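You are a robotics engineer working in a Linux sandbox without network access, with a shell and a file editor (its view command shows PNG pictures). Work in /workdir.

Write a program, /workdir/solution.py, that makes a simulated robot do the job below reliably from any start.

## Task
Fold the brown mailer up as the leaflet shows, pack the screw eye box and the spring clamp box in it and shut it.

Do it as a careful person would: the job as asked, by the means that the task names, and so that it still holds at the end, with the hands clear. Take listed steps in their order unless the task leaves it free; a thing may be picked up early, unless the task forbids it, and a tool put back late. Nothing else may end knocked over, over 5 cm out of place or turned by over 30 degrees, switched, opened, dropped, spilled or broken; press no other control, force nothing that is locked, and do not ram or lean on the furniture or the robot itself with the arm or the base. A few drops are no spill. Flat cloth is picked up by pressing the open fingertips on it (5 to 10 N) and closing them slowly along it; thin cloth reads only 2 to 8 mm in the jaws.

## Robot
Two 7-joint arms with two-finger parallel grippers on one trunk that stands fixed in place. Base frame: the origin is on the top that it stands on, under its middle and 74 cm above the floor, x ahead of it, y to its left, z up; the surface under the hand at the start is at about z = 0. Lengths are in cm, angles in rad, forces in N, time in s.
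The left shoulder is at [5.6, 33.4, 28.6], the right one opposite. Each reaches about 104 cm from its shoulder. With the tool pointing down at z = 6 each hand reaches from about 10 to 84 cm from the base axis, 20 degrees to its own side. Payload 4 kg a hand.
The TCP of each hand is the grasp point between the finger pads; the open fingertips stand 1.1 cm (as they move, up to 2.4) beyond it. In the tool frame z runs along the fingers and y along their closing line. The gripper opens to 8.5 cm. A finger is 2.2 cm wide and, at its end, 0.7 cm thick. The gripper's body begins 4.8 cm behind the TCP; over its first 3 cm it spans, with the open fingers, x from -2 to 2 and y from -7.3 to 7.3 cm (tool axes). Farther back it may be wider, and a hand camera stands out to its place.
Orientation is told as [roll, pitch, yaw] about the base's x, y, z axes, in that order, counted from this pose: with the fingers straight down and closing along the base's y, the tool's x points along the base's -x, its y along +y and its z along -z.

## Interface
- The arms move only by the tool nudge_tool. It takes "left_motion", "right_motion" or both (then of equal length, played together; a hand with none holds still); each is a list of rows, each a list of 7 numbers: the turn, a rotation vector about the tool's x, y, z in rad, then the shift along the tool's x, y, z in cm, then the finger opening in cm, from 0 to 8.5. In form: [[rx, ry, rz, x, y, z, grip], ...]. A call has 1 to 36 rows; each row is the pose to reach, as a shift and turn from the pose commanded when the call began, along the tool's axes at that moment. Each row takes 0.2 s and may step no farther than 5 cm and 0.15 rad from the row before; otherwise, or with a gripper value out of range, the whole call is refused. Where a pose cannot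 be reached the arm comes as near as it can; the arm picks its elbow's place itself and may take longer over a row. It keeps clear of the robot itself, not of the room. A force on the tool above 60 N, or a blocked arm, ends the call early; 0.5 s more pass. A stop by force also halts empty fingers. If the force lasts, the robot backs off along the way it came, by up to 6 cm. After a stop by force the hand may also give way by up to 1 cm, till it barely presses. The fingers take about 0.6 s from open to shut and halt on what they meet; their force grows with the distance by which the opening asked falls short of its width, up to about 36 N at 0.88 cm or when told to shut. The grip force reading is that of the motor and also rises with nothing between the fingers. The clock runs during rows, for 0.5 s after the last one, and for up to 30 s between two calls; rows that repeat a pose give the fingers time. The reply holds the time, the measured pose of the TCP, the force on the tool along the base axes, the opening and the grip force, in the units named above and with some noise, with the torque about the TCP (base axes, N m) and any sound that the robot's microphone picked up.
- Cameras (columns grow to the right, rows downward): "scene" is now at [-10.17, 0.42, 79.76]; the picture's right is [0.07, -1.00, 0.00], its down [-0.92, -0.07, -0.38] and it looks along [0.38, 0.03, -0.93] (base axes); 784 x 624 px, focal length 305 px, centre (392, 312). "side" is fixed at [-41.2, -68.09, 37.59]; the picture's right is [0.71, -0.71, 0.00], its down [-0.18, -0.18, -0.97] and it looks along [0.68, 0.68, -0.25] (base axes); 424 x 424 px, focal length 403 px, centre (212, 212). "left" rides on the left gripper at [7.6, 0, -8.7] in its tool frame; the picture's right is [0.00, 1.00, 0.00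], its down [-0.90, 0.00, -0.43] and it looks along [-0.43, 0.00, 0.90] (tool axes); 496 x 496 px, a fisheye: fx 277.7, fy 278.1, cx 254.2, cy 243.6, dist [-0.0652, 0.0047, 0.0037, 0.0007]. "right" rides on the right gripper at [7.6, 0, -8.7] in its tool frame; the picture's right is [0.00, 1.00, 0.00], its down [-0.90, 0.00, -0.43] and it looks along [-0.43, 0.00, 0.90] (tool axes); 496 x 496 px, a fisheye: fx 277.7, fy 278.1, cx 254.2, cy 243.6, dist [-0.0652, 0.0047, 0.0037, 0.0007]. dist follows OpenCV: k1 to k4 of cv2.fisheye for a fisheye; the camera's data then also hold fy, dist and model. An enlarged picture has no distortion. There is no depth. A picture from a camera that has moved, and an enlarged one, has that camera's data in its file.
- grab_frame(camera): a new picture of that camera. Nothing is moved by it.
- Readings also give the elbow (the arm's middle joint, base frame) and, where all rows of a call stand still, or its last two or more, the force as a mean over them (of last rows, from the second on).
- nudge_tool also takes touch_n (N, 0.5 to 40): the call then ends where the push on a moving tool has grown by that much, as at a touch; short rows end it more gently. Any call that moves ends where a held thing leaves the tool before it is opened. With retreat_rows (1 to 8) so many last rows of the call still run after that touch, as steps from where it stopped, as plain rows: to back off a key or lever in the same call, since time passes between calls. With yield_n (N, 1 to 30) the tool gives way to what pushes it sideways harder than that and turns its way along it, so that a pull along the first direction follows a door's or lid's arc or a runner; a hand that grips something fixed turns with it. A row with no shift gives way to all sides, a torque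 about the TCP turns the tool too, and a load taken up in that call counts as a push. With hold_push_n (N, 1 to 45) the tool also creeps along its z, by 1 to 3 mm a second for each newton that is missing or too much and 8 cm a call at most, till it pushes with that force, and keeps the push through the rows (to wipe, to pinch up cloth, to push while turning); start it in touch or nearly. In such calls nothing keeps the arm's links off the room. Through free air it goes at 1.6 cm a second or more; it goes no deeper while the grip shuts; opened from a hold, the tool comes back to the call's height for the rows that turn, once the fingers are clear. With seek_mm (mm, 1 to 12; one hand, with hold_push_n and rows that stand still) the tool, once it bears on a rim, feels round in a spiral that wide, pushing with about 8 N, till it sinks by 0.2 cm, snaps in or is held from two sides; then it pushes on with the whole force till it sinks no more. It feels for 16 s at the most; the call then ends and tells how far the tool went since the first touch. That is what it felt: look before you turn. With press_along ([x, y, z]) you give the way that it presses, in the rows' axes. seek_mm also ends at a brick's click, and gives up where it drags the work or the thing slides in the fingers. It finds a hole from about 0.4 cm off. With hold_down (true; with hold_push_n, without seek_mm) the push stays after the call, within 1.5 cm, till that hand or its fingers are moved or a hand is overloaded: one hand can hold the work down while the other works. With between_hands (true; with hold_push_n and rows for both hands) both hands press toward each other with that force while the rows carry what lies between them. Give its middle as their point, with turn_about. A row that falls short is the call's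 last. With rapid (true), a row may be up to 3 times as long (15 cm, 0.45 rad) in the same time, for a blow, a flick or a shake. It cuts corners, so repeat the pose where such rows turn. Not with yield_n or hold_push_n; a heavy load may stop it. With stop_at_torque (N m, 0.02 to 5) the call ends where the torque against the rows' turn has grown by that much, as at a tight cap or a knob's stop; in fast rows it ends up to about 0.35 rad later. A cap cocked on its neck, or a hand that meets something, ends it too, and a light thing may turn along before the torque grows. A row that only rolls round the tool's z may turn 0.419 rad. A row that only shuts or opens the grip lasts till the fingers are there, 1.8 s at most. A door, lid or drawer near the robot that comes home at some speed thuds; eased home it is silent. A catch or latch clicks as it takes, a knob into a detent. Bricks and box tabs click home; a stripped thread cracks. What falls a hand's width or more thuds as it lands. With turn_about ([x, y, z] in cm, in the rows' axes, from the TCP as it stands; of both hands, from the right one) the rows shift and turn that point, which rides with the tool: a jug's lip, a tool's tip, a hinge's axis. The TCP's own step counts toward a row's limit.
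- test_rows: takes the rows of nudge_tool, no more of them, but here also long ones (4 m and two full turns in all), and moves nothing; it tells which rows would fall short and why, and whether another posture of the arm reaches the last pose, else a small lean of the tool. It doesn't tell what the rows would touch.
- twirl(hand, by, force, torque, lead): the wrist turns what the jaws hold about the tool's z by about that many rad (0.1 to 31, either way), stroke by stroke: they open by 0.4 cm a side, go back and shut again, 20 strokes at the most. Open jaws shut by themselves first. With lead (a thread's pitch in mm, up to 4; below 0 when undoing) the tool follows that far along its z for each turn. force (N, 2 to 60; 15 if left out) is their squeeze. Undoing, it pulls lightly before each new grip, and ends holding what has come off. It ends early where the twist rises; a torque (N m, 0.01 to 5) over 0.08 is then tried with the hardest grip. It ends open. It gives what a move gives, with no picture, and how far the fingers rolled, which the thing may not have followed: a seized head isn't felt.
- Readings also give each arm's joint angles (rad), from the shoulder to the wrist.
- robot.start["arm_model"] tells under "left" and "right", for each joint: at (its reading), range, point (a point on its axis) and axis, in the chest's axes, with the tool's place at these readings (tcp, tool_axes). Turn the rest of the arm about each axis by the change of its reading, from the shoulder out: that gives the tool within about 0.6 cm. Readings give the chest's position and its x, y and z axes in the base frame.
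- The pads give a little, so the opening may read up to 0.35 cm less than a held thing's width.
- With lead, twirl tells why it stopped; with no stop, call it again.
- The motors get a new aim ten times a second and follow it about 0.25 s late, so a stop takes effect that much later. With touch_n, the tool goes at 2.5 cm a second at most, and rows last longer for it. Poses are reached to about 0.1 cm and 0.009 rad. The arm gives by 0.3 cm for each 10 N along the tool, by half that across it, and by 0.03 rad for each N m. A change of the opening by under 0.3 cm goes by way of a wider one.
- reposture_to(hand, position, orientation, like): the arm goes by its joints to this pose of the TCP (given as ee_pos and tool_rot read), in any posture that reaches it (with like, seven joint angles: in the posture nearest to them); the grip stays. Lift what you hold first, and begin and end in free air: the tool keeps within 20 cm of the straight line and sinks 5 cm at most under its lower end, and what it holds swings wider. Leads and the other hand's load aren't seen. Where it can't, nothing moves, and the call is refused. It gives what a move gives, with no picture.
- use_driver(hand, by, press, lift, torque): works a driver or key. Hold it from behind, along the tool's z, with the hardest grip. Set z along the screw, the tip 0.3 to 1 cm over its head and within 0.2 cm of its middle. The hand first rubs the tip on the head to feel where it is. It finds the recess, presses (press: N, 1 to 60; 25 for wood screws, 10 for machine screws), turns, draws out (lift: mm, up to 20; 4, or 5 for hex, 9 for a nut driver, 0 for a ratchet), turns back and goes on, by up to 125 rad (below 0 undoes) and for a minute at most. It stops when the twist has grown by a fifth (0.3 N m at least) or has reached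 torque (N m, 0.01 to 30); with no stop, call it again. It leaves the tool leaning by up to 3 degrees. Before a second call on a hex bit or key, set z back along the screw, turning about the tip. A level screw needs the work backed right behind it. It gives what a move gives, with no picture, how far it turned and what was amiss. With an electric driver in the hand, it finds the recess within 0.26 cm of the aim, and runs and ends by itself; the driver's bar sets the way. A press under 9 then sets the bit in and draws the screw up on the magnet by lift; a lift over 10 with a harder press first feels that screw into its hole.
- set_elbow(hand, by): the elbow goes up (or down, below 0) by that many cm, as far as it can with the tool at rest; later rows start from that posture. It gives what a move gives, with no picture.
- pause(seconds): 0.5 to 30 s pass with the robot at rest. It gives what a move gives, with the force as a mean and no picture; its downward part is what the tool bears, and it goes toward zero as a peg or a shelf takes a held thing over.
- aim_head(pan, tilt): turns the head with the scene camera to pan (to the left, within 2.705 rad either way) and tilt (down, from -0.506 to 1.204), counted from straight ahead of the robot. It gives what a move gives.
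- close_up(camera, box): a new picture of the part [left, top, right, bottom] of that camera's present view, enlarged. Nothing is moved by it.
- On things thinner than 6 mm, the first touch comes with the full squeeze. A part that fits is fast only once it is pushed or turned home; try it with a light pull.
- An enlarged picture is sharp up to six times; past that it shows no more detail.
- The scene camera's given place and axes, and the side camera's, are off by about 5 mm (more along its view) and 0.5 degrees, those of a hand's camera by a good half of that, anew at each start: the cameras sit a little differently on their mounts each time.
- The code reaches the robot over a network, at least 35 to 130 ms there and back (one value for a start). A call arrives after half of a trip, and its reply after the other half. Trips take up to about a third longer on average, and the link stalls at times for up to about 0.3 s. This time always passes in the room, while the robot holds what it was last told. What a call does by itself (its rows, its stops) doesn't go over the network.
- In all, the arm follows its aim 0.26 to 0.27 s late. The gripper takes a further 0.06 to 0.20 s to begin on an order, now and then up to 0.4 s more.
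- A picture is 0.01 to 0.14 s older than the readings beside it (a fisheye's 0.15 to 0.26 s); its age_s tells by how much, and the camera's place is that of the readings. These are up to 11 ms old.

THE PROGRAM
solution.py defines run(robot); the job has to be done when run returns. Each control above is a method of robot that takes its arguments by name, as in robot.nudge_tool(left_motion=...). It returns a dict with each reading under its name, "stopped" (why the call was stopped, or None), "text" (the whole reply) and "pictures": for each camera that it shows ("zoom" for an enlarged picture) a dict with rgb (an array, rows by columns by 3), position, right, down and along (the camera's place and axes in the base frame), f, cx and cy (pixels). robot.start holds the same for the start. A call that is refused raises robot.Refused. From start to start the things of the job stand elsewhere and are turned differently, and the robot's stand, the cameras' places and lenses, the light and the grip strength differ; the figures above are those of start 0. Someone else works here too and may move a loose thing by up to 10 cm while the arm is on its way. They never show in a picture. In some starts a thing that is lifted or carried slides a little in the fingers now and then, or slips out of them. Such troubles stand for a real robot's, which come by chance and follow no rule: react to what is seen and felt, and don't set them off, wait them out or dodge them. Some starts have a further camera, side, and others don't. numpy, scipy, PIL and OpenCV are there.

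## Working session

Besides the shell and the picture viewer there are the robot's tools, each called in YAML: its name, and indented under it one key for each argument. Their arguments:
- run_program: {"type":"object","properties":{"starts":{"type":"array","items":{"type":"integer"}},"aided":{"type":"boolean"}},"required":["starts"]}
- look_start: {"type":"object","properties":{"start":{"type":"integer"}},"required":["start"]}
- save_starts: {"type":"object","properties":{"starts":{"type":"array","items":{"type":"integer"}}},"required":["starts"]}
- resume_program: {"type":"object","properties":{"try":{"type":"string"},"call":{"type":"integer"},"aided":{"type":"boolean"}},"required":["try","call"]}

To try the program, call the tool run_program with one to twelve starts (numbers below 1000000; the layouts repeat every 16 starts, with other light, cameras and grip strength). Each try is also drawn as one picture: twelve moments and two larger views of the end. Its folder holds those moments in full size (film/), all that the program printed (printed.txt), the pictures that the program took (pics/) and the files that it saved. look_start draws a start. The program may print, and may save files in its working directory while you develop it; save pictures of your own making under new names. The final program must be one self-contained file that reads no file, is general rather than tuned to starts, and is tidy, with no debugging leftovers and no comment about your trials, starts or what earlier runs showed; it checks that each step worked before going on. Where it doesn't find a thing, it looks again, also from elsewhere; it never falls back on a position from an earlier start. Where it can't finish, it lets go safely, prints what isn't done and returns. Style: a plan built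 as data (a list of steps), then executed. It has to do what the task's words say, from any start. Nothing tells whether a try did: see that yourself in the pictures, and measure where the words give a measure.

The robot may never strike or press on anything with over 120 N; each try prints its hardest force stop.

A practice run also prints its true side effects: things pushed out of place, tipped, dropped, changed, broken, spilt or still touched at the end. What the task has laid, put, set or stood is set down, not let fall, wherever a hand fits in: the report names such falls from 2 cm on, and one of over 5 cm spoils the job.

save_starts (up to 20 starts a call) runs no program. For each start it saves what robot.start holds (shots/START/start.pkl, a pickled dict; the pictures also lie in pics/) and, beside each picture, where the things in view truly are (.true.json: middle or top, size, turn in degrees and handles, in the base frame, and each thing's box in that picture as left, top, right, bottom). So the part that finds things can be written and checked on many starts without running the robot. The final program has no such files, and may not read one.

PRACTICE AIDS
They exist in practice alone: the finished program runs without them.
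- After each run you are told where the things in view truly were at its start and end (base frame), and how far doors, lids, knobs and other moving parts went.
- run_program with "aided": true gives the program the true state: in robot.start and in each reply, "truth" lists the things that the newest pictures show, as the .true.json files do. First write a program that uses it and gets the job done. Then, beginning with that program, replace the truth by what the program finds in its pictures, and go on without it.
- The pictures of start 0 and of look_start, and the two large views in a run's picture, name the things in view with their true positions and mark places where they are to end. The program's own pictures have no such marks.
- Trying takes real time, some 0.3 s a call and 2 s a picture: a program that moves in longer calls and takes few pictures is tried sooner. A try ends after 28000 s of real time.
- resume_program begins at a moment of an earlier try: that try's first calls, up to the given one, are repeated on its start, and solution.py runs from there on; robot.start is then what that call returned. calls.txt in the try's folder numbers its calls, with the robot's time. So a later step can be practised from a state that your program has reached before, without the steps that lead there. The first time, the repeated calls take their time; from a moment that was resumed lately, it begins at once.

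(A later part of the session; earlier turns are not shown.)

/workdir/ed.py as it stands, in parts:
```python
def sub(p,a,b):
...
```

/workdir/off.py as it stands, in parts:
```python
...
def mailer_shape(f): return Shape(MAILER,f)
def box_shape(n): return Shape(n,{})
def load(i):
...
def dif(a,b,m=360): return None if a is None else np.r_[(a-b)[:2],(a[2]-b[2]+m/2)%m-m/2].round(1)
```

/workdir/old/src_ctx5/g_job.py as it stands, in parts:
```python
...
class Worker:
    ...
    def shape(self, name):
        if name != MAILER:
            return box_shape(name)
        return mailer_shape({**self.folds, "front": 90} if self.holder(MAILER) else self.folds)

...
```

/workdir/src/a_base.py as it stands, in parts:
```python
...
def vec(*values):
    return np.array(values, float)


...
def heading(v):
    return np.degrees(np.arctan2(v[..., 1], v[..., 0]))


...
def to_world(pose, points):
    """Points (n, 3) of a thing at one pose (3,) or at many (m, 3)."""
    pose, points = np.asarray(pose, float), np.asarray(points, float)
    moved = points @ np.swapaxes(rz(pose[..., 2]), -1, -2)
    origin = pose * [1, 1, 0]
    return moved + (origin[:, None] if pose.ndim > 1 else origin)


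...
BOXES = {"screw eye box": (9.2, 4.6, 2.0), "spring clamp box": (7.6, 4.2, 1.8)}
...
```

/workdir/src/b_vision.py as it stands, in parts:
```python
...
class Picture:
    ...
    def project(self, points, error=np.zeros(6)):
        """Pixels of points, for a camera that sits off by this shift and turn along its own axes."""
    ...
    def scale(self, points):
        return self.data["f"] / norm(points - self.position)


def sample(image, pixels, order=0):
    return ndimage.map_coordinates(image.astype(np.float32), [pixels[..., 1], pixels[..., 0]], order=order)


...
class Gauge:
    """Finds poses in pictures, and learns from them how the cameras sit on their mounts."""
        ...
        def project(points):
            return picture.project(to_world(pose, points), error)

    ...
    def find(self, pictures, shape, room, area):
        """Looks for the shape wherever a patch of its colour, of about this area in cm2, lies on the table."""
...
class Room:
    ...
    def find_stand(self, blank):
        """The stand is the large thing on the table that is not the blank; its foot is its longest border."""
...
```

```bash
cd /workdir && cat src/g_job.py dev.py; cat dr sm ln ed.py
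```

```text
# ---------------------------------------------------------------- carrying out

# What a hand holds, the grip in that thing's frame, and the pose at which the hand has it.
Hold = namedtuple("Hold", "name grip pose")


class Worker:
    """Keeps track of the things and carries out steps; each action of a step is a method."""
    SETBACKS = 10

    def __init__(self, robot):
        self.robot, self.arms, self.gauge = robot, Arms(robot), Gauge()
        self.tasks, self.folds, self.poses = list(JOB), {}, {None: np.zeros(3)}
        self.room = self.card = None
        self.holds, self.bearing = {}, {}

    def work(self):
        self.survey()
        for setbacks_left in reversed(range(self.SETBACKS)):
            try:
                for action, paths, options in Planner(self.room, self.poses, self.tasks).plan(self.folds):
                    getattr(self, action)(paths, **options)
                return
            except Trouble as trouble:
                if not setbacks_left:
                    raise
                print(f"Going over it again, as {trouble}.")
                self.stand_clear()
                self.locate_all(self.pictures())

    # -- looking

    def pictures(self, cameras=CAMERAS):
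        return [Picture(camera, self.robot.grab_frame(camera=camera)["pictures"][camera]) for camera in cameras]

    def survey(self):
        pictures = [Picture(camera, self.robot.start["pictures"][camera]) for camera in CAMERAS]
        self.room = Room(pictures[:1], [ball for hand in HANDS for ball in zip(*self.arms.balls(hand))])
        self.locate(MAILER, pictures)
        self.room.map_out([to_world(self.poses[MAILER], outline) for outline in self.card.outlines])
        for name in BOXES:
            self.locate(name, pictures)

    def locate_all(self, pictures):
        for name in [MAILER] + [task.choices[0]["name"] for task in self.tasks if task.stage is pack]:
            self.locate(name, pictures)

    def holder(self, name):
        return next((hand for hand, hold in self.holds.items() if hold.name == name), None)

    def sight(self, shape, pictures):
        """The pose and shape of a thing in these pictures: where it was, or near that, or anywhere."""
        gauge, last, found = self.gauge, self.poses.get(shape.name), None
        if last is not None:
            found = gauge.fit(pictures, shape, last)
            if not found:
                near = gauge.search(pictures, shape, last, 11, 60)
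                found = gauge.fit(pictures, shape, near)
                for guess in (last, near) if shape.folds else ():
                    found = found or gauge.fit(pictures, gauge.swing(pictures, shape, guess, CREASES), guess)
        return found or gauge.find(pictures, shape, self.room, 900 if shape.name == MAILER else 40)

    def expected(self, folds):
        return Shape(MAILER, {**folds, "front": 90, "floor": 0} if self.holder(MAILER) else folds)

    def locate(self, name, pictures, shape=None):
        shape = shape or (self.expected(self.folds) if name == MAILER else Shape(name, {}))
        for views in itertools.chain([pictures], self.other_views()):
            found = self.sight(shape, views)
            if found:
                self.poses[name] = found[0]
                self.card = found[1] if name == MAILER else self.card
                return
        raise Trouble(f"the {name} is nowhere to be seen")

    def other_views(self):
        yield self.pictures()
        for bearing, hand in itertools.product((0, 50, -50, 90, -90), HANDS):
            view = from_polar(hand, vec(bearing, 36, 25, 0, 0, 0), 8.5)
            if hand not in self.holds and self.room.field is not None and Posture(hand, view).room_slack(self.room) > 2:
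                if self.travel(hand, view):
                    yield self.pictures()
        for pan in (0.8, -0.8, 0.0):
            self.robot.aim_head(pan=pan, tilt=1.15)
            yield self.pictures()

    def look(self, _, frame=MAILER):
        before = self.poses[frame]
        self.locate(frame, self.pictures())
        change = self.poses[frame] - before
        if norm(change[:2]) > 2.5 or abs(wrap(change[2])) > 10:
            raise Trouble(f"the {frame} has moved")

    # -- moving through free air

    def in_world(self, paths, frame):
        """A hand that holds the mailer keeps to the pose at which it took hold."""
        return {hand: [placed(s, self.holds[hand].pose if hand == self.holder(frame) else self.poses[frame]) for s in path]
                for hand, path in paths.items()}

    def route(self, hand, goal):
        card = cKDTree(to_world(self.poses[MAILER], self.card.cloud))
        return self.arms.route(hand, goal, self.room, card, 3 * (hand in self.holds))

    def travel(self, hand, goal):
        margin, corners = self.route(hand, goal)
        if margin < -1:
            return False
        try:
            self.arms.follow(hand, corners, goal.grip, 4.5 if hand in self.holds else 7)
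        except self.robot.Refused:
            return False
        return True

    def reach(self, paths, frame=MAILER):
        """The hand with the clearer way goes first; a hand that is in the way is parked."""
        goals = {hand: path[0] for hand, path in self.in_world(paths, frame).items()}
        waiting = sorted(goals, key=lambda hand: -self.route(hand, goals[hand])[0]) if len(goals) > 1 else list(goals)
        for _ in range(5):
            hand = waiting[0]
            if self.travel(hand, goals[hand]):
                waiting.remove(hand)
            elif OTHER[hand] not in self.holds:
                self.park(None, OTHER[hand], [goals[hand]])
                waiting = sorted(goals, key=lambda other: other != hand)
            if not waiting:
                return self.check_holds()
        raise Trouble("an arm's way is blocked")

    def park(self, _, hand, clear_of):
        """Takes a hand up and out of the way of the other one's next stances."""
        now = self.arms.polar(hand)
        spots = np.array([(bearing, distance, 25, np.clip(now[3], -twist, twist), 0, 0) for twist in (140, 0)
                          for bearing in (now[0], *range(-100, 101, 10)) for distance in (now[1], 22, 28, 36, 46)])
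        parked = Posture(hand, from_polar(hand, spots, 4))
        gap = np.min([ball_gap(*parked.balls(), *Posture(OTHER[hand], s).balls())
                      for s in (*clear_of, self.arms.aim[OTHER[hand]])], 0)
        cost = penalty(parked.room_slack(self.room) / 1.5) + penalty(gap / 3) + abs(spots - now)[:, :4] @ [0.05, 0.1, 0, 0.02]
        for spot in spots[np.argsort(cost)[:12:3]]:
            if self.travel(hand, from_polar(hand, spot, self.arms.aim[hand].grip)):
                return
        raise Trouble("an arm's way is blocked")

    # -- handling

    def move(self, paths, frame=MAILER, pace=4.0, bearing=False):
        """With bearing, the hands keep leaning as they did in the last press."""
        self.arms.play({hand: [shifted(s, self.bearing[hand]) if bearing else s for s in path]
                        for hand, path in self.in_world(paths, frame).items()}, pace)

    def press(self, paths, push, bearing=False):
        goals = {hand: path[0] for hand, path in self.in_world(paths, MAILER).items()}
        self.arms.press({hand: shifted(s, self.bearing[hand]) if bearing else s for hand, s in goals.items()},
                        rz(self.poses[MAILER][2]) @ push)
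        self.bearing.update({hand: self.arms.aim[hand].tip - s.tip for hand, s in goals.items()})

    def find_edge(self, paths, push):
        """Presses sideways on an edge of the mailer, and takes the mailer to be where that is felt."""
        self.press(paths, push, bearing=True)
        way = rz(self.poses[MAILER][2]) @ unit(vec(*push[:2], 0))
        for hand, (expected,) in self.in_world(paths, MAILER).items():
            beyond = way * dot(self.arms.measured(hand, expected.grip).tip - expected.tip, way)
            self.poses[MAILER], self.bearing[hand] = self.poses[MAILER] + beyond, self.bearing[hand] - beyond

    def meet_flap(self, paths, edge, shares):
        """The stances are meant for the flap's edge at this place; each makes up for its share of what that is off by."""
        off = flap_edge(self.card.folds) - edge
        self.move({hand: [shifted(s, off * share) for s, share in zip(path, shares)] for hand, path in paths.items()}, pace=0.6)

    def wait(self, _, seconds):
        self.arms.wait(seconds)

    def feel(self, paths, what):
        least, most = BOXES[what][1] + vec(-0.5, 0.5) if what in BOXES else (0.12, 0.7)
        if not all(least < self.arms.width(hand) < most for hand in paths):
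            raise Trouble(f"the {what} is not between the fingers")

    def listen(self, _, sound):
        if sound not in self.arms.heard:
            raise Trouble(f"there was no {sound}")

    def check_holds(self):
        for hand, hold in list(self.holds.items()):
            del self.holds[hand]
            self.feel([hand], hold.name)
            self.holds[hand] = hold

    def take(self, paths, frame=MAILER):
        self.holds = {hand: Hold(frame, path[0], self.poses[frame]) for hand, path in paths.items()}
        self.check_holds()

    def leave(self, _, at=None):
        for hold in self.holds.values():
            if at is not None:
                self.poses[hold.name] = at
        self.holds = {}

    def finish(self, _, task, folds):
        """Sees that the creases which the stage was to fold have gone most of their way."""
        ways = {crease: angle - self.folds.get(crease, 0) for crease, angle in folds.items()}
        folded = [crease for crease, way in ways.items() if way > 8 and not (crease == "front" and self.holder(MAILER))]
        shape = self.expected(folds)
        if folded:
            pictures = self.pictures()
            self.locate(MAILER, pictures, self.gauge.swing(pictures, shape, self.poses[MAILER], folded))
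            if any(folds[crease] - self.card.folds[crease] > min(20, ways[crease] / 2) for crease in folded):
                raise Trouble(f'"{task.name}" did not take')
        else:
            self.card = shape
        self.tasks.remove(task)
        self.folds, self.arms.heard = folds, ""

    def carry(self, _, corners):
        hand = self.holder(MAILER)
        hold, path = self.holds[hand], []
        grip = Stance(to_local(self.poses[MAILER], self.arms.aim[hand].tip), hold.grip.axes, 0)
        pose = self.poses[MAILER] * [1, 1, 0] + [0, 0, corners[0][2] + wrap(hold.pose[2] - corners[0][2])]
        for corner in corners[1:]:
            path += [placed(above(grip, hold.grip.tip[2] + 0.2), between)
                     for between in np.linspace(pose, corner, 2 + int(abs(corner[2] - pose[2]) / 7.5))[1:]]
            pose = corner
        path.append(above(path[-1], hold.grip.tip[2]))
        self.arms.play({hand: path}, pace=3)
        self.poses[MAILER] = pose
        self.holds[hand] = hold._replace(pose=pose + (path[-1].tip - placed(hold.grip, pose).tip) * [1, 1, 0])
        self.check_holds()

    def drag(self, _, goal):
        """Slides the flat blank under the fingertips of both hands; it follows them by about half."""
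        for _ in range(20):
            pose = self.poses[MAILER]
            lack = vec(*(goal - pose)[:2], wrap(goal[2] - pose[2]))
            size = max(norm(lack[:2]) / 6, abs(lack[2]) / 20)
            if size < 0.17:
                return
            strokes = [pose + np.linspace(0, 2, 7)[:, None] * lack * min(1, most / size) for most in (1, 0.5, 0.25)]
            ways = [(cost + 15 * i, touches, stroke) for i, stroke in enumerate(strokes)
                    for cost, touches in self.drag_touches(stroke)]
            if not ways:
                raise Trouble("the blank is out of reach of one hand")
            _, touches, stroke = min(ways, key=lambda way: way[0])
            self.reach({hand: [above(s, 4)] for hand, s in touches.items()})
            self.press({hand: [s] for hand, s in touches.items()}, (0, 0, -6))
            self.arms.play({hand: [shifted(placed(s, p), self.bearing[hand]) for p in stroke]
                            + [placed(above(s, 4), stroke[-1])] for hand, s in touches.items()}, pace=2)
            self.poses[MAILER] = stroke[3]
            self.locate(MAILER, self.pictures())
        raise Trouble("the blank does not slide")

    def drag_touches(self, stroke):
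        """The cost of the best two stances, if any, that stay on the card and within reach all through the stroke."""
        def on_card(u, v, _):
            return (abs(u) < 17.6 and abs(v) < 2.6) or (abs(u) < 9.6 and -7.6 < v < 18.1) or (abs(u) < 5 and 0 < v < 23)

        spots = [spot for spot in pose_grid(np.arange(-17.5, 18, 3.5), np.arange(-6, 23, 4), [CARD]) if on_card(*spot)
                 and on_card(*to_local(stroke[3], to_world(stroke[-1], spot[None])[0]))]
        options = [stance(spot + abs(sin(lean)) * UP, rz(camera) @ tool(0, lean), 4)
                   for spot in spots for camera in range(0, 360, 45) for lean in (0, 12, -12)]
        tips, axes = (np.array([s[part] for s in options]) for part in (0, 1))
        moving = Stance(to_world(stroke[::3], tips), rz(stroke[::3, None, 2]) @ axes, 4)
        costs, balls = [], []
        for hand in HANDS:
            posture = Posture(hand, moving)
            slack = posture.room_slack(self.room).min(0) - 9 * (np.ptp(posture.last_joint, axis=0) > 180)
            costs.append(penalty(slack) + abs(posture.last_joint[0] - self.arms.polar(hand)[3]) / 100 + tips[:, 2])
            balls.append(posture.balls())
        (left, radii), (right, _) = balls
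        wrists = norm(left[:, :, None, -7] - right[:, None, :, -7]).min(0)
        total = costs[0][:, None] + costs[1] + penalty(norm(tips[:, None] - tips) / 4 - 3) + penalty(wrists - 15)
        pairs = np.argsort(total, None)[:4000]
        for i, j in zip(*np.unravel_index(pairs[total.flat[pairs] < 200], total.shape)):
            if ball_gap(left[:, i], radii, right[:, j], radii).min() > 2:
                return [(total[i, j], {"left": options[i], "right": options[j]})]
        return []

    def stand_clear(self):
        """Sets down or lets go of what the hands hold and takes them up."""
        for hand in HANDS:
            now = self.arms.measured(hand, np.clip(self.arms.width(hand), 0, 8.5))
            hold = self.holds.get(hand)
            if hold:
                now = opened(placed(hold.grip, hold.pose), now.grip)
                if hold.name in BOXES:
                    self.travel(hand, above(opened(now, hold.grip.grip), 4))
                self.arms.play({hand: [opened(now, hold.grip.grip)]}, pace=1.5)
                del self.holds[hand]
            free = opened(now, min(now.grip + 2, 8.5) if now.grip > 0.12 else 0)
            if free.tip[2] < 22:
                self.arms.play({hand: [free] * 3 + [shifted(free, 2 * UP, draw=5)]}, pace=2)
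        for hand in HANDS:
            self.park(None, hand, [])


def run(robot):
    worker = Worker(robot)
    for part in (worker.work, worker.stand_clear):
        try:
            part()
        except (Trouble, robot.Refused) as trouble:
            print(f"Stopped, as {trouble}.")
    print("Not done: " + "; ".join(task.name for task in worker.tasks) if worker.tasks else "The mailer is packed and shut.")


# ======== dev layer
import pickle, traceback, time, sys
np.set_printoptions(precision=2, suppress=True, linewidth=200)
def LOG(*a):
    with open("log.txt", "a") as f: print(*a, file=f)
class Spy:
    def __init__(s, robot):
        s.r, s.start, s.Refused, s.n, s.T, s.clock = robot, robot.start, robot.Refused, 0, {}, 0
        s.note(robot.start)
    def note(s, rep):
        s.clock = rep.get("clock", s.clock)
        for t in rep.get("truth") or (): s.T[t["name"].replace("brown mailer ", "")] = t
    def __getattr__(s, name):
        def call(**kw):
            try: rep = getattr(s.r, name)(**kw)
            except s.Refused as e: s.n += 1; LOG("   REFUSED", s.n, name, e); raise
            s.n += 1; s.note(rep)
            if name in ("nudge_tool", "reposture_to"):
                for l in rep["text"].split("\n"):
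                    if not l.startswith(("clock", "left_", "right_", "chest", "head pan", "left joints", "right joints", "stops so far", "touch")): LOG("   !", s.n, l[:200])
                with open("q.txt", "a") as f:
                    for h in HANDS: print(int(h == "left"), *rep[h + "_ee_pos"], *rep[h + "_tool_rot"], *rep[h + "_joint angles"], *rep[h + "_elbow"], s.n, file=f)
            return rep
        return call
    def pose(s, name):
        t = s.T.get("brown mailer" if name == MAILER else name)
        return vec(*t["centre"][:2], t.get("yaw", 0)) if t else np.full(3, np.nan)
    def angles(s):
        return " ".join("".join(w[0] for w in k.split()).upper() + f"={t['now']:.0f}" for k, t in sorted(s.T.items()) if abs(t.get("now", 0) - s.__dict__.setdefault("A", {}).get(k, 0)) > 2.5 and not s.A.update({k: t["now"]}))
def spy_on(action):
    plain = getattr(Worker, action)
    def wrapped(w, paths, *a, **kw):
        r = w.robot
        try: return plain(w, paths, *a, **kw)
        except Trouble as e:
            if not hasattr(e, "told"):
                e.told = 1; LOG("TROUBLE", r.n, w.tasks[0].name if w.tasks else "", action, e); w.troubles = getattr(w, "troubles", 0) + 1
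                if w.troubles > MAX_TROUBLES: raise KeyboardInterrupt
            raise
        finally:
            f = kw.get("frame") or MAILER; true = r.pose(f); P = true if true[0] == true[0] else w.poses[f]; o = []
            for h in paths or ():
                m = w.arms.measured(h, w.arms.aim[h].grip)
                o.append(f"{h[0].upper()}{to_local(P, m.tip).round(1)} F{(w.arms.force(h) @ rz(P[2])).round().astype(int)} g{w.arms.width(h):.1f}" + (f" gf{w.arms.reply[h + '_gripper_force']:.0f}" if action == "take" else ""))
            d = w.poses[f] - true; d = np.r_[((d * [1, 1, 0]) @ rz(P[2]))[:2], wrap(d[2]) if f == MAILER else wrap(2 * d[2]) / 2].round(1)
            if action not in ("feel", "leave", "park", "find_edge") or sys.exc_info()[0]: LOG(f"#{r.n} t{r.clock:.0f} {action}", kw["task"].name if action == "finish" else "", *o, f"err{d}" if action in ("look", "drag", "carry") or abs(d * [1, 1, .25]).max() > 0.45 else "", r.angles(), "%d/%d,%.2f" % w.gauge.quality if action in ("look", "finish") else "")
            if action in ("finish", "take", "drag", "carry"):
                pickle.dump(dict(tasks=[t.name for t in w.tasks], folds=w.folds, poses=w.poses, errors=w.gauge.errors, spread=w.gauge.spread,
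                                 holds={h: (x.name, tuple(x.grip), x.pose) for h, x in w.holds.items()}, room=(w.room.sides, w.room.walls, w.room.stand)), open(f"state{r.n}.pkl", "wb"))
            if action == "finish" and kw["task"].rank >= LAST_RANK and (not w.tasks or w.tasks[0].rank > LAST_RANK) and LAST_RANK < 10: raise KeyboardInterrupt
    setattr(Worker, action, wrapped)
for _a in "look find_edge meet_flap reach park move press wait feel listen take leave finish carry drag".split(): spy_on(_a)
def ABBR(c): return {"floor": "fl", "front": "FW", "back": "BW", "lid": "L", "flap": "TF"}.get(c) or "LR"[c[1] > 0] + {"front ear": "FE", "back ear": "BE", "wing": "LW", "outer": "OW", "top": "WT", "inner": "IW"}[c[0]]
_pictures, _sight = Worker.pictures, Worker.sight
def _p(w, *a): w.k = getattr(w, "k", 0) + 1; return _pictures(w, *a)
def _s(w, shape, pics):
    r = w.robot; T = {"".join(x[0] for x in k.split()).upper(): t["now"] for k, t in r.T.items() if "now" in t}
    pickle.dump(dict(k=getattr(w, "k", 0), name=shape.name, folds=shape.folds, last=w.poses.get(shape.name), true=r.pose(shape.name), T=T, errors=w.gauge.errors, spread=w.gauge.spread), open(f"look{r.n}{'' if shape.name == MAILER else shape.name[:2]}.pkl", "wb"))
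    f = _sight(w, shape, pics)
    if not f: LOG("   unseen", r.n, shape.name, getattr(w.gauge, "quality", ""))
    elif f[1].folds:
        bad = [f"{ABBR(c)} {a:.0f}/{T[ABBR(c)]:.0f}" for c, a in f[1].folds.items() if abs(a - T.get(ABBR(c), a)) > 9]
        if bad: LOG("   seen/true", *bad)
    return f
Worker.pictures, Worker.sight = _p, _s
if STATE:
    import base64
    S = pickle.loads(base64.b64decode(STATE))
    def _survey(w):
        r = w.room = Room.__new__(Room); r.cells = np.moveaxis(np.indices(r.SIZE, np.float32), 0, -1) + r.LOW.astype(np.float32)
        r.sides, r.walls, r.stand = S["room"]; r.find_stand = lambda b: None; r.map_out(None)
        w.tasks = [t for t in JOB if t.name in S["tasks"] or (t.rank > 8 and "shut the lid" in S["tasks"])]; w.folds, w.poses, w.gauge.errors, w.gauge.spread = S["folds"], S["poses"], S["errors"], S["spread"]
        w.holds = {h: Hold(n, Stance(*g), p) for h, (n, g, p) in S["holds"].items()}; w.card = Shape(MAILER, w.folds)
    def _resume(w): _survey(w); w.stand_clear(); w.locate_all(w.pictures())
    Worker.survey = _resume
_run = run
def run(robot):
    r = Spy(robot)
    try: _run(r)
    except KeyboardInterrupt: pass
    except Exception: LOG(traceback.format_exc()); print("CRASH")
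    r.A = {}; LOG("END", r.n, r.clock, round(time.process_time()), r.angles())
#!/bin/bash
export OMP_NUM_THREADS=1 OPENBLAS_NUM_THREADS=1; echo "$@" | xargs -n1 -P2 sh -c 'python3 dry.py $0 2>&1 | grep -v "^  drag" | tail -${T:-12}'
#!/bin/bash
# ./sm RUN : troubles, stops and end state of every start of a run
for d in runs/$1_start*; do echo "== $d"; grep -a "TROUBLE\|END\|unseen\|Error\|REFUSED\|stopped" $d/log.txt | grep -v "left the tool" | cut -c1-${2:-170}; done
#!/bin/bash
# ./ln RUN START FROM TO : log lines of calls FROM..TO
awk -v a=$3 -v b=$4 '{if (match($0,/^#[0-9]+/)) n=substr($0,2,RLENGTH-1)+0; if (n>=a && n<=b) print}' runs/$1_start$2/log.txt | grep -v " wait " | sed -E 's/ +/ /g; s/\[ /[/g; s/ \]/]/g; s/\. / /g; s/\.\]/]/g; s/ F\[-?[01] -?[01] -?[01]\]//g; s/ t[0-9]+ / /; s/ move / /; s/ g0.0//g' | cut -c1-${5:-200}
def sub(p,a,b):
    p={'a':'src/a_base.py','b':'src/b_vision.py','c':'src/c_arm.py','d':'src/d_stages.py','e':'src/e_planner.py','f':'src/f_motion.py','g':'src/g_job.py'}.get(p,p)
    s=open(p).read()
    if isinstance(a,tuple):
        i=s.index(a[0]); j=s.index(a[1],i) if a[1] else len(s); s=s[:i]+b+s[j:]
    else:
        assert a in s,(p,a); s=s.replace(a,b)
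    open(p,'w').write(s)
```

```bash
cd /workdir && cat t3.py | head -50; cat vw.py; cat gg.py | head -60; cat /tmp/a.py | head -30; cat /tmp/b.py; cat qq.py; ls runs | tail -12; df -h /workdir | tail -1
```

```text
exec(open('off.py').read())
Q=np.vstack([np.loadtxt(f) for f in sorted(glob.glob('runs/0[45]*_start*/q.txt'))]); E=[]
for r in Q:
    R=Rotation.from_euler('xyz',r[4:7]).as_matrix()@np.diag([-1.,1,-1]); p=Posture(HANDS[int(1-r[0])],Stance(r[1:4]+R[:,2]*2.4,R,0))
    E.append(wrap(p.last_joint+np.degrees(r[13])*(1 if r[0] else -1)))
print(np.percentile(E,[0,5,50,95,100]))
for i in range(32):
    t0=time.time(); t,th,pics,room=load(i); g=Gauge(); sh=mailer_shape({})
    p=g.find(pics,sh,room,900); q=g.quality; room.find_stand([to_world(p if p is not None else th['brown mailer'],o) for o in sh.outlines])
    L=th.get('leaflet'); L=None if L is None or room.stand is None else dif(room.stand[0],vec(*to_world(L,[[0,-9.65,0]])[0,:2],L[2]))
    print(i,dif(p,th['brown mailer']),'%d/%d %.2f'%q,*[dif(g.find(pics,box_shape(n),room,40,False),th[n],180) for n in BOXES],'T',*[round(o) for n,o in room.sides],'W',*[round(heading(n)) for n,o in room.walls],'S',L,room.stand and round(room.stand[1]),round(time.time()-t0))
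# python3 vw.py RUN CALL : overlay of the look that ended at this call
exec(open('off.py').read())
def pics_at(d,n):
    P=[]
    for c in CAMERAS:
        f=[x for x in sorted(glob.glob(f'{d}/pics/*_{c}.png')) if n==0 or '/000_' not in x][max(n-1,0)]
        j=json.load(open(f[:-3]+'json')); j['rgb']=cv2.imread(f)[...,::-1]; P.append(Picture(c,j))
    return P
def draw(P,g,shape,pose,out='v/o.png',masks=False):
    T=[]
    for p in P:
        im=np.ascontiguousarray(p.data['rgb'][...,::-1]); e=g.error(p); c=p.project(to_world(pose,np.zeros((1,3))),e)[0]
        if masks: im=im.copy(); im[p.masks['table']]=(0,160,0); im[p.masks[shape.name]]=(0,140,255)
        k,o=(1,vec(0,0)) if p.camera!='scene' else (2.5,c-99)
        im=cv2.warpAffine(im,np.array([[k,0,-k*o[0]],[0,k,-k*o[1]]]),(496,496))
        for q in shape.outlines: cv2.polylines(im,[np.rint((p.project(to_world(pose,q),e)-o)*k).astype(np.int32)],True,(255,255,0),1)
        for s in g.edges(p,e,shape,pose,0.6)[2]: cv2.circle(im,tuple(np.rint((s-o)*k).astype(int).tolist()),2,(0,0,255),-1)
        T.append(im)
    cv2.imwrite(out,np.hstack(T)); return np.hstack(T)
if __name__=='__main__':
    d='runs/'+sys.argv[1]; n=sys.argv[2]; L=pickle.load(open(f'{d}/look{n}.pkl','rb')); g=Gauge(); g.errors,g.spread=L['errors'],L['spread']
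    P=pics_at(d,L['k']); sh=mailer_shape(L['folds']) if L['name']==MAILER else box_shape(L['name'])
    f=g.fit(P,sh,L['last'] if L['last'] is not None else L['true']); print(L['last'],L['true'],f and (f[0],{k:round(v) for k,v in f[1].folds.items()}),g.quality); draw(P,g,f[1] if f else sh,f[0] if f else L['true'] if L['true'][0]==L['true'][0] else L['last'],masks=len(sys.argv)>3)
import glob, geo
exec("".join(open(f).read() for f in sorted(glob.glob("src/*.py"))))
np.set_printoptions(precision=1, suppress=True, linewidth=200)
def near(s, m=0.6, tag="", **a): geo.near(tuple(s), m, tag, **a)
G = np.stack(np.meshgrid(np.arange(-6, 10, .4), np.arange(-8, 8.1, .4), np.arange(0, 36, .4)), -1).reshape(-1, 3)
def skin(g, C={}):
    if g not in C:
        d = np.min(list(geo.sdf(G * [1, 1, -1], np.zeros(3), np.eye(3), g).values()), 0); C[g] = (G * [1, 1, -1])[(d < 0.05) & (d > -0.35)]
    return C[g]
def hands(a, b):
    D = geo.sdf(a.tip + skin(round(a.grip)) @ a.axes.T, *b); k = min(D, key=lambda k: D[k].min()); return f"{k}:{D[k].min():.1f}"
exec(open('gg.py').read())
F={"back":90,"front":90,"flap":12}
W=wings(F,1)
for S,first in ((W.steps,5),(shut(W.folds,1).steps,1)):
  now={}
  for i,(a,paths,o) in enumerate(S):
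    for k in range(max(map(len,paths.values()),default=0)):
        old=dict(now); now.update({h:p[min(k,len(p)-1)] for h,p in paths.items()})
        if i>=first: print(i,k,[hands(*(blend(old[h],now[h],t) for h in now)) for t in (.5,1)],end="; ")
  print()
print(flap_edge(W.folds))
exec(open('vw.py').read().split("if __name__")[0])
for d in sorted(glob.glob('runs/065*')):
    o=[]
    for k in (3,10):
      for p in pics_at(d,k):
        t=p.light[p.masks['table']]; m=np.median(t)
        o.append("%d:%.2f,%.2f%s"%(m,np.percentile(t,1)/m,np.percentile(t,5)/m,"" if p.camera=='scene' else "/%.2f"%(np.percentile(p.light[440:,200:300],90)/m)))
    print(d[9:],*o)
S=pickle.load(open(sorted(glob.glob('runs/065_start21/state*.pkl'))[0],'rb')); print(S['room'][1]); n,o=S['room'][1][0]
q=np.loadtxt('runs/065_start21/q.txt'); q=q[q[:,0]==0]; d=o-q[:,14:17]@n
for r,x in zip(q,d):
    if x<14.5 or r[-1]>356:
        axes = Rotation.from_euler("xyz", r[4:7]).as_matrix() @ tool(180); s = stance(r[1:4] + axes[:, 2] * 2.2, axes, 4); P=Posture('right',s)
        print(int(r[-1]),r[14:17],round(x,1),'model',round(o-P.elbow@n,1),'wrist',round(o-P.wrist@n,1),r[7:14])
import sys, numpy as np, glob
exec("".join(open(f).read() for f in sorted(glob.glob("src/*.py"))))
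np.set_printoptions(precision=1, suppress=True, linewidth=200)
run, a, b = sys.argv[1], int(sys.argv[2]), int(sys.argv[3])
q = np.loadtxt(f"runs/{run}/q.txt"); calls = {int(l.split()[0]): l.split()[3] for l in open(f"runs/{run}/calls.txt") if l[0].isdigit()}
last = {}
for n in sorted(set(q[:, -1].astype(int))):
    P = {}
    for r in q[q[:, -1] == n]:
        h = "left" if r[0] else "right"
        axes = Rotation.from_euler("xyz", r[4:7]).as_matrix() @ tool(180)
        s = stance(r[1:4] + axes[:, 2] * 2.2, axes, 4); P[h] = (Posture(h, s), Posture(h, s, r[14:17]), r)
    if a <= n <= b:
        o = []
        for h, (m, t, r) in P.items():
            if n == a or h not in last or abs(r[1:7] - last[h][1:7]).max() > 0.1: o.append(f"{h[0]} {r[1:4]} j7 {np.degrees(r[13]) * (1 if h == 'right' else -1):.0f}/{m.last_joint:.0f} drift {norm(m.elbow - t.elbow):.0f}")
        g = [ball_gap(P['left'][i].limbs, P['left'][i].limb_radii, P['right'][i].limbs, P['right'][i].limb_radii) for i in (0, 1)]
        print(n, calls.get(n, '')[:5], *o, "gap %.1f/%.1f" % tuple(g))
    last = {h: P[h][2] for h in P}
061_start1
062_start1
063_start1
064_start1
065_start0
065_start11
065_start12
065_start15
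065_start21
065_start3
065_start4
065_start8
/dev/vda        252G  2.4G   79G   3% /
```

```bash
cd /workdir && cat off.py; sed -i '2,8d' /tmp/b.py; python3 /tmp/b.py | tail -60; ./ln 065 21 350 365; ls runs/065_start21 | head -30; ls runs/065_start21/pics | head
```

```text
import pickle,json,glob,time,sys
for f in sorted(glob.glob('src/*.py')): exec(compile(open(f).read(),f,'exec'))
np.set_printoptions(precision=2,suppress=True,linewidth=200)
def mailer_shape(f): return Shape(MAILER,f)
def box_shape(n): return Shape(n,{})
def load(i):
    t=pickle.load(open(f'shots/{i}/start.pkl','rb')); th={}
    for f in glob.glob(f'shots/{i}/pics/*.true.json')+glob.glob(f'shots/{(i+16)%32}/pics/*.true.json'):
        for x in json.load(open(f))['things']:
            if 'yaw' in x and 'centre' in x: th[x['name']]=vec(*x['centre'][:2],x['yaw'])
    pics=[Picture(c,t['pictures'][c]) for c in CAMERAS]; balls=[]
    for h in HANDS:
        R=Rotation.from_euler('xyz',t[h+'_tool_rot']).as_matrix()@np.diag([-1.,1,-1])
        balls+=zip(*Posture(h,Stance(vec(*t[h+'_ee_pos'])+R[:,2]*1.1,R,8.5),vec(*t[h+'_elbow'])).balls())
    return t,th,pics,Room(pics[:1],balls)
def dif(a,b,m=360): return None if a is None else np.r_[(a-b)[:2],(a[2]-b[2]+m/2)%m-m/2].round(1)
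[(array([0.71, 0.71, 0.  ]), np.float64(96.16651683121536)), (array([ 0.71, -0.71,  0.  ]), np.float64(45.25483900032185))]
357 [14.09 -8.78 61.8 ] 92.4 model 91.7 wrist 67.4 [ 1.27  0.65  0.17  1.51 -0.13  1.   -2.8 ]
358 [17.5  -9.86 61.92] 90.8 model 90.9 wrist 66.0 [ 1.13  0.67 -0.01  1.47  0.01  1.01 -2.22]
359 [ 21.14 -10.08  60.37] 88.3 model 89.6 wrist 64.1 [ 1.02  0.72 -0.2   1.39  0.15  1.05 -1.56]
361 [ 38.4  -11.77  44.81] 77.3 model 77.2 wrist 48.9 [ 0.59  1.18 -0.47  0.88 -0.18  1.54 -0.99]
362 [ 38.35 -11.85  44.71] 77.4 model 77.2 wrist 48.9 [ 0.59  1.18 -0.47  0.87 -0.18  1.54 -0.99]
363 [ 38.45 -16.41  49.4 ] 80.6 model 80.0 wrist 51.7 [ 0.5   1.05 -0.49  0.99 -0.14  1.54 -0.97]
#353 reach R[-10.5 5.6 17.5] g4.5 L[10.9 5.5 17.4] g4.5 
#356 look err[0 0.2 -0.2] 343/373,0.01
#357 R[-10.8 5.4 11.5] F[-1 0 3] g0.3 L[10.9 5.3 11.5] g0.3 
#361 R[-8.2 -0.6 8.2] F[3 1 1] g0.3 L[8.2 -0.7 8.2] F[-2 0 1] g0.3 LLW=90 RLW=90 TF=10 
#362 L[3.6 1.5 11.4] L=41 RLW=87 TF=7 
 ! 363 the right upper arm leant on something, up to 23 N
 ! 363 stopped in row 9 (right hand): the arm was blocked; the commanded pose is now the measured one
TROUBLE 363 tuck in the wings an arm stopped short (stopped in row 9 (right hand): the arm was blocked; the commanded pose is now the measured one)
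#363 R[-12.6 -3.6 12.1] g1.3 LLW=86 L=38 TF=16 
END 363 626.6 49 BW=91 FW=90 LBE=90 LFE=90 LIW=98 LLW=86 LOW=90 LWT=81 L=38 RBE=90 RFE=90 RIW=97 RLW=86 ROW=90 RWT=82 TF=16
calls.txt
film
film.png
log.txt
look0.pkl
look0sc.pkl
look0sp.pkl
look115.pkl
look120.pkl
look127.pkl
look12sp.pkl
look138.pkl
look148.pkl
look155.pkl
look166.pkl
look173.pkl
look186.pkl
look18sp.pkl
look196.pkl
look212.pkl
look221.pkl
look235.pkl
look23sp.pkl
look247sc.pkl
look262.pkl
look262sc.pkl
look262sp.pkl
look269.pkl
look285sc.pkl
look295.pkl
000_left.json
000_left.png
000_right.json
000_right.png
000_scene.json
000_scene.png
000_side.json
000_side.png
010_scene.json
010_scene.png
```

```bash
cd /workdir && sed -i "s/n,o=S\['room'\]\[1\]\[0\]/n,o=S['room'][1][1]/" /tmp/b.py; python3 /tmp/b.py | tail -50 | cut -c1-150; grep -a "set_elbow" runs/065_start21/calls.txt | wc -l; tail -8 runs/065_start21/calls.txt | cut -c1-200
```

```text
[(array([0.71, 0.71, 0.  ]), np.float64(96.16651683121536)), (array([ 0.71, -0.71,  0.  ]), np.float64(45.25483900032185))]
357 [14.09 -8.78 61.8 ] 29.1 model 27.2 wrist 37.1 [ 1.27  0.65  0.17  1.51 -0.13  1.   -2.8 ]
358 [17.5  -9.86 61.92] 25.9 model 26.8 wrist 36.1 [ 1.13  0.67 -0.01  1.47  0.01  1.01 -2.22]
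359 [ 21.14 -10.08  60.37] 23.2 model 26.9 wrist 36.2 [ 1.02  0.72 -0.2   1.39  0.15  1.05 -1.56]
361 [ 38.4  -11.77  44.81] 9.8 model 16.6 wrist 15.8 [ 0.59  1.18 -0.47  0.88 -0.18  1.54 -0.99]
362 [ 38.35 -11.85  44.71] 9.8 model 16.5 wrist 15.6 [ 0.59  1.18 -0.47  0.87 -0.18  1.54 -0.99]
363 [ 38.45 -16.41  49.4 ] 6.5 model 14.3 wrist 11.6 [ 0.5   1.05 -0.49  0.99 -0.14  1.54 -0.97]
6
356 608.0 s grab_frame
357 611.5 s nudge_tool
358 613.2 s nudge_tool
359 615.0 s nudge_tool
360 616.6 s set_elbow
361 619.3 s nudge_tool
362 623.7 s nudge_tool
363 626.6 s nudge_tool
```

```bash
cd /workdir && python3 - <<'E'
from ed import sub
sub('b','ELBOW_PLAY = 0.06','ELBOW_PLAY = 0.12')
sub('b','''        table_tint = np.median(self.tint[green], 0) if green.sum() > 500 else (-0.2, -0.11)
''','''        table_tint, table_light = (-0.2, -0.11), 70
        if green.sum() > 500:
            table_tint, table_light = np.median(self.tint[green], 0), np.median(self.light[green])
''')
sub('b','(red < 0.16) & (self.light > 30)','(red < 0.16) & (self.light > 0.42 * table_light)')
sub('b','''        inside = to_world(state[18:21], shape.edge + 0.5 * shape.inward)
        bare = max(sample(p.masks["table"], p.project(inside, state[slot])).mean() for p, slot in zip(pictures, slots))
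''','''        pose, bare = state[18:21], 0
        for picture, slot in zip(pictures, slots):
            inside = to_world(pose, shape.edge + max(0.5, 3 / picture.scale(pose * [1, 1, 0])) * shape.inward)
            bare = max(bare, sample(picture.masks["table"], picture.project(inside, state[slot])).mean())
''')
sub('b','        return state[18:21], shape\n','        return pose, shape\n')
E
cat > t3.py <<'E'
exec(open('off.py').read())
for i in map(int,sys.argv[1:]):
    t0=time.time(); t,th,pics,room=load(i); g=Gauge(); sh=mailer_shape({})
    f=g.find(pics,sh,room,900); q=g.quality; p=f and f[0]; room.find_stand([to_world(p if f else th['brown mailer'],o) for o in sh.outlines])
    L=th.get('leaflet'); L=None if L is None or room.stand is None else dif(room.stand[0],vec(*to_world(L,[[0,-9.65,0]])[0,:2],L[2]))
    B=[g.find(pics,box_shape(n),room,40) for n in BOXES]
    print(i,dif(p,th['brown mailer']),'%d/%d %.2f'%q,*[b and dif(b[0],th[n],180) for b,n in zip(B,BOXES)],'W',*[(round(heading(n)),round(o)) for n,o in room.walls],'S',L,room.stand and round(room.stand[1]))
E
export OMP_NUM_THREADS=1; (python3 t3.py $(seq 0 15) > /tmp/o1 & python3 t3.py $(seq 16 31) > /tmp/o2; wait); cat /tmp/o1 /tmp/o2 | sed -E 's/ +/ /g; s/\[ /[/g'
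```

```text
0 [0.3 0.2 -0.2] 696/709 0.00 [0.2 -0.1 -0.7] [0.1 0.6 -0.3] W (90, 45) (0, 64) S [-0.4 0.9 0. ] 21
1 [0.1 0.1 0.5] 581/607 0.00 [0.2 0.4 0.6] [0.1 -0.3 -0.8] W (180, 29) S None 23
2 [-0. -0. -0.] 502/520 0.00 [0. 0.2 -0.4] [0. -0.3 0.9] W (91, 96) (-179, 30) S None None
3 [-0.1 -0.1 -0.4] 630/661 0.01 [-0.3 -0.1 1. ] [-0. 0.2 -0.2] W (44, 97) (-46, 45) S [0.9 1. -1. ] 21
4 [0.3 0. 0. ] 541/568 0.00 None [0.3 0.4 0.2] W (90, 55) (0, 65) S [-0.1 -0.1 2. ] 21
5 [-0. -0.1 0.1] 400/423 0.00 [-0.1 -0.4 -0.7] [0. 0.2 -0.9] W (45, 93) (-45, 44) S [-8.6 -8.5 1. ] 32
6 [-0.3 -0.1 0.3] 422/439 0.00 [-0.2 0.2 1.6] [-0.5 -0.6 -0.2] W (180, 35) S None None
7 [-0.2 -0.1 -0.1] 515/538 0.00 [-0.1 0.2 0.9] None W (180, 30) S None 25
8 [0.2 -0.3 -0.2] 465/483 0.00 [0. -0.1 0.3] None W (179, 32) S None 27
9 [0.4 -0.1 0.1] 428/454 0.00 [0.2 -0. -1.4] [0.4 -0.4 0. ] W (180, 33) S None None
10 [-0.2 -0.2 0.5] 518/574 0.00 [-0.2 -0.3 -0.5] [-0. 0.2 1.1] W (45, 97) (-45, 46) S [2.3 1. -1. ] 21
11 [0.1 0.1 0.3] 425/443 0.00 [0.2 0.4 0.3] [-0. -0.1 1. ] W S None 34
12 [0.3 -0. 0.9] 562/580 0.00 [-0. -0.2 0.9] [0.5 0.3 0.3] W (0, 64) (90, 45) S [-0.7 1.3 0. ] 21
13 [0.4 -0.5 -0.6] 494/516 0.00 [0.3 -0.2 -0.1] [0.6 -0.8 0.3] W (180, 33) S None 29
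14 [0.1 0.2 0. ] 596/612 0.00 [-0. 0.3 -0.2] [0.3 -0.2 -0.4] W S None None
15 [0.3 -0.1 -0.3] 461/484 0.00 [0.2 -0.3 -0.3] [0.4 0.1 2.5] W (90, 46) (0, 65) S [0.4 1. -1. ] 21
16 [0.5 0.1 -0.1] 567/574 0.00 [0.3 -0.2 -0.1] [0.3 0.6 -0. ] W (0, 65) (90, 44) S [0.3 -0.1 -1. ] 21
17 [0.1 -0.2 0.6] 553/581 0.00 [0.3 0.1 0.5] [0.2 -0.6 -1.9] W (180, 29) S None 22
18 [0.1 -0.2 0.2] 514/540 0.00 [0.3 -0. -0.5] [0.2 -0.6 0.7] W (180, 29) (-90, 49) S None None
19 [0.1 -0.2 -0.6] 563/579 0.00 [-0. -0.4 0.3] [0.2 0.2 -0.6] W (45, 95) (-45, 45) S [0.4 -0.1 0. ] 21
20 [0.2 0.2 -0.2] 524/554 0.00 [0.1 0.2 1. ] [0.1 0.5 0.9] W (0, 63) S [-1.1 0.5 0. ] 21
21 [-0.2 -0.1 0.3] 444/468 0.00 [-0.4 -0.2 -0.3] [-0.1 0.3 -0.9] W (45, 96) (-45, 45) S [1.2 0.3 1. ] 22
22 [-0. -0.5 -0. ] 467/486 0.00 [-0.1 -0.2 -0.8] [0.2 -0.8 -0. ] W (180, 34) S None None
23 [-0.2 -0.1 -0.3] 449/471 0.00 [-0.2 0.1 -0. ] None W (90, 78) (180, 30) (-90, 65) S None 25
24 [0.3 0. -0.1] 326/349 0.00 [0.1 0. 0.9] None W (180, 34) S None 30
25 [0.2 -0. 0.2] 490/504 0.00 [0.1 0. -0.2] [0.3 -0.3 -1. ] W (180, 34) S None None
26 [0.3 -0.4 0.5] 576/598 0.00 [0.3 -0.3 1.6] [0.5 -0.1 -0.4] W (45, 95) (-45, 45) S [0.7 1.2 0. ] 21
27 [-0. -0. 0.3] 394/416 0.00 [0. 0.3 0.1] [0. -0.2 -1.3] W (180, 34) S None 31
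28 [0.2 -0. 0.4] 653/675 0.00 [0.2 -0.2 0.5] [0.1 0.3 -1. ] W (1, 65) (91, 45) S [-0.1 0.8 1. ] 21
29 [0. -0.2 -0.6] 558/592 0.00 [-0.1 0.2 0.1] [0.3 -0.4 0.9] W (90, 83) (180, 33) (-90, 58) S None 29
30 [0.1 -0.1 0.1] 508/522 0.00 [0. -0.1 -0.2] [0.3 -0.5 -0.2] W (180, 34) S None None
31 [0.3 0.3 -0.3] 641/674 0.00 [0. 0.1 -0.1] [0.4 0.8 2.1] W (90, 45) (0, 63) S [-0.5 2.1 -4. ] 22
```

```bash
cd /workdir && python3 - <<'E'
import cv2,numpy as np
I=[cv2.resize(cv2.imread(f'shots/{i}/pics/000_scene.png'),None,fx=.62,fy=.62,interpolation=cv2.INTER_AREA) for i in (18,23,29,20,5,4)]
cv2.imwrite('v/o.png',np.vstack([np.hstack(I[:3]),np.hstack(I[3:])]))
E
```

```text
(no output)
```

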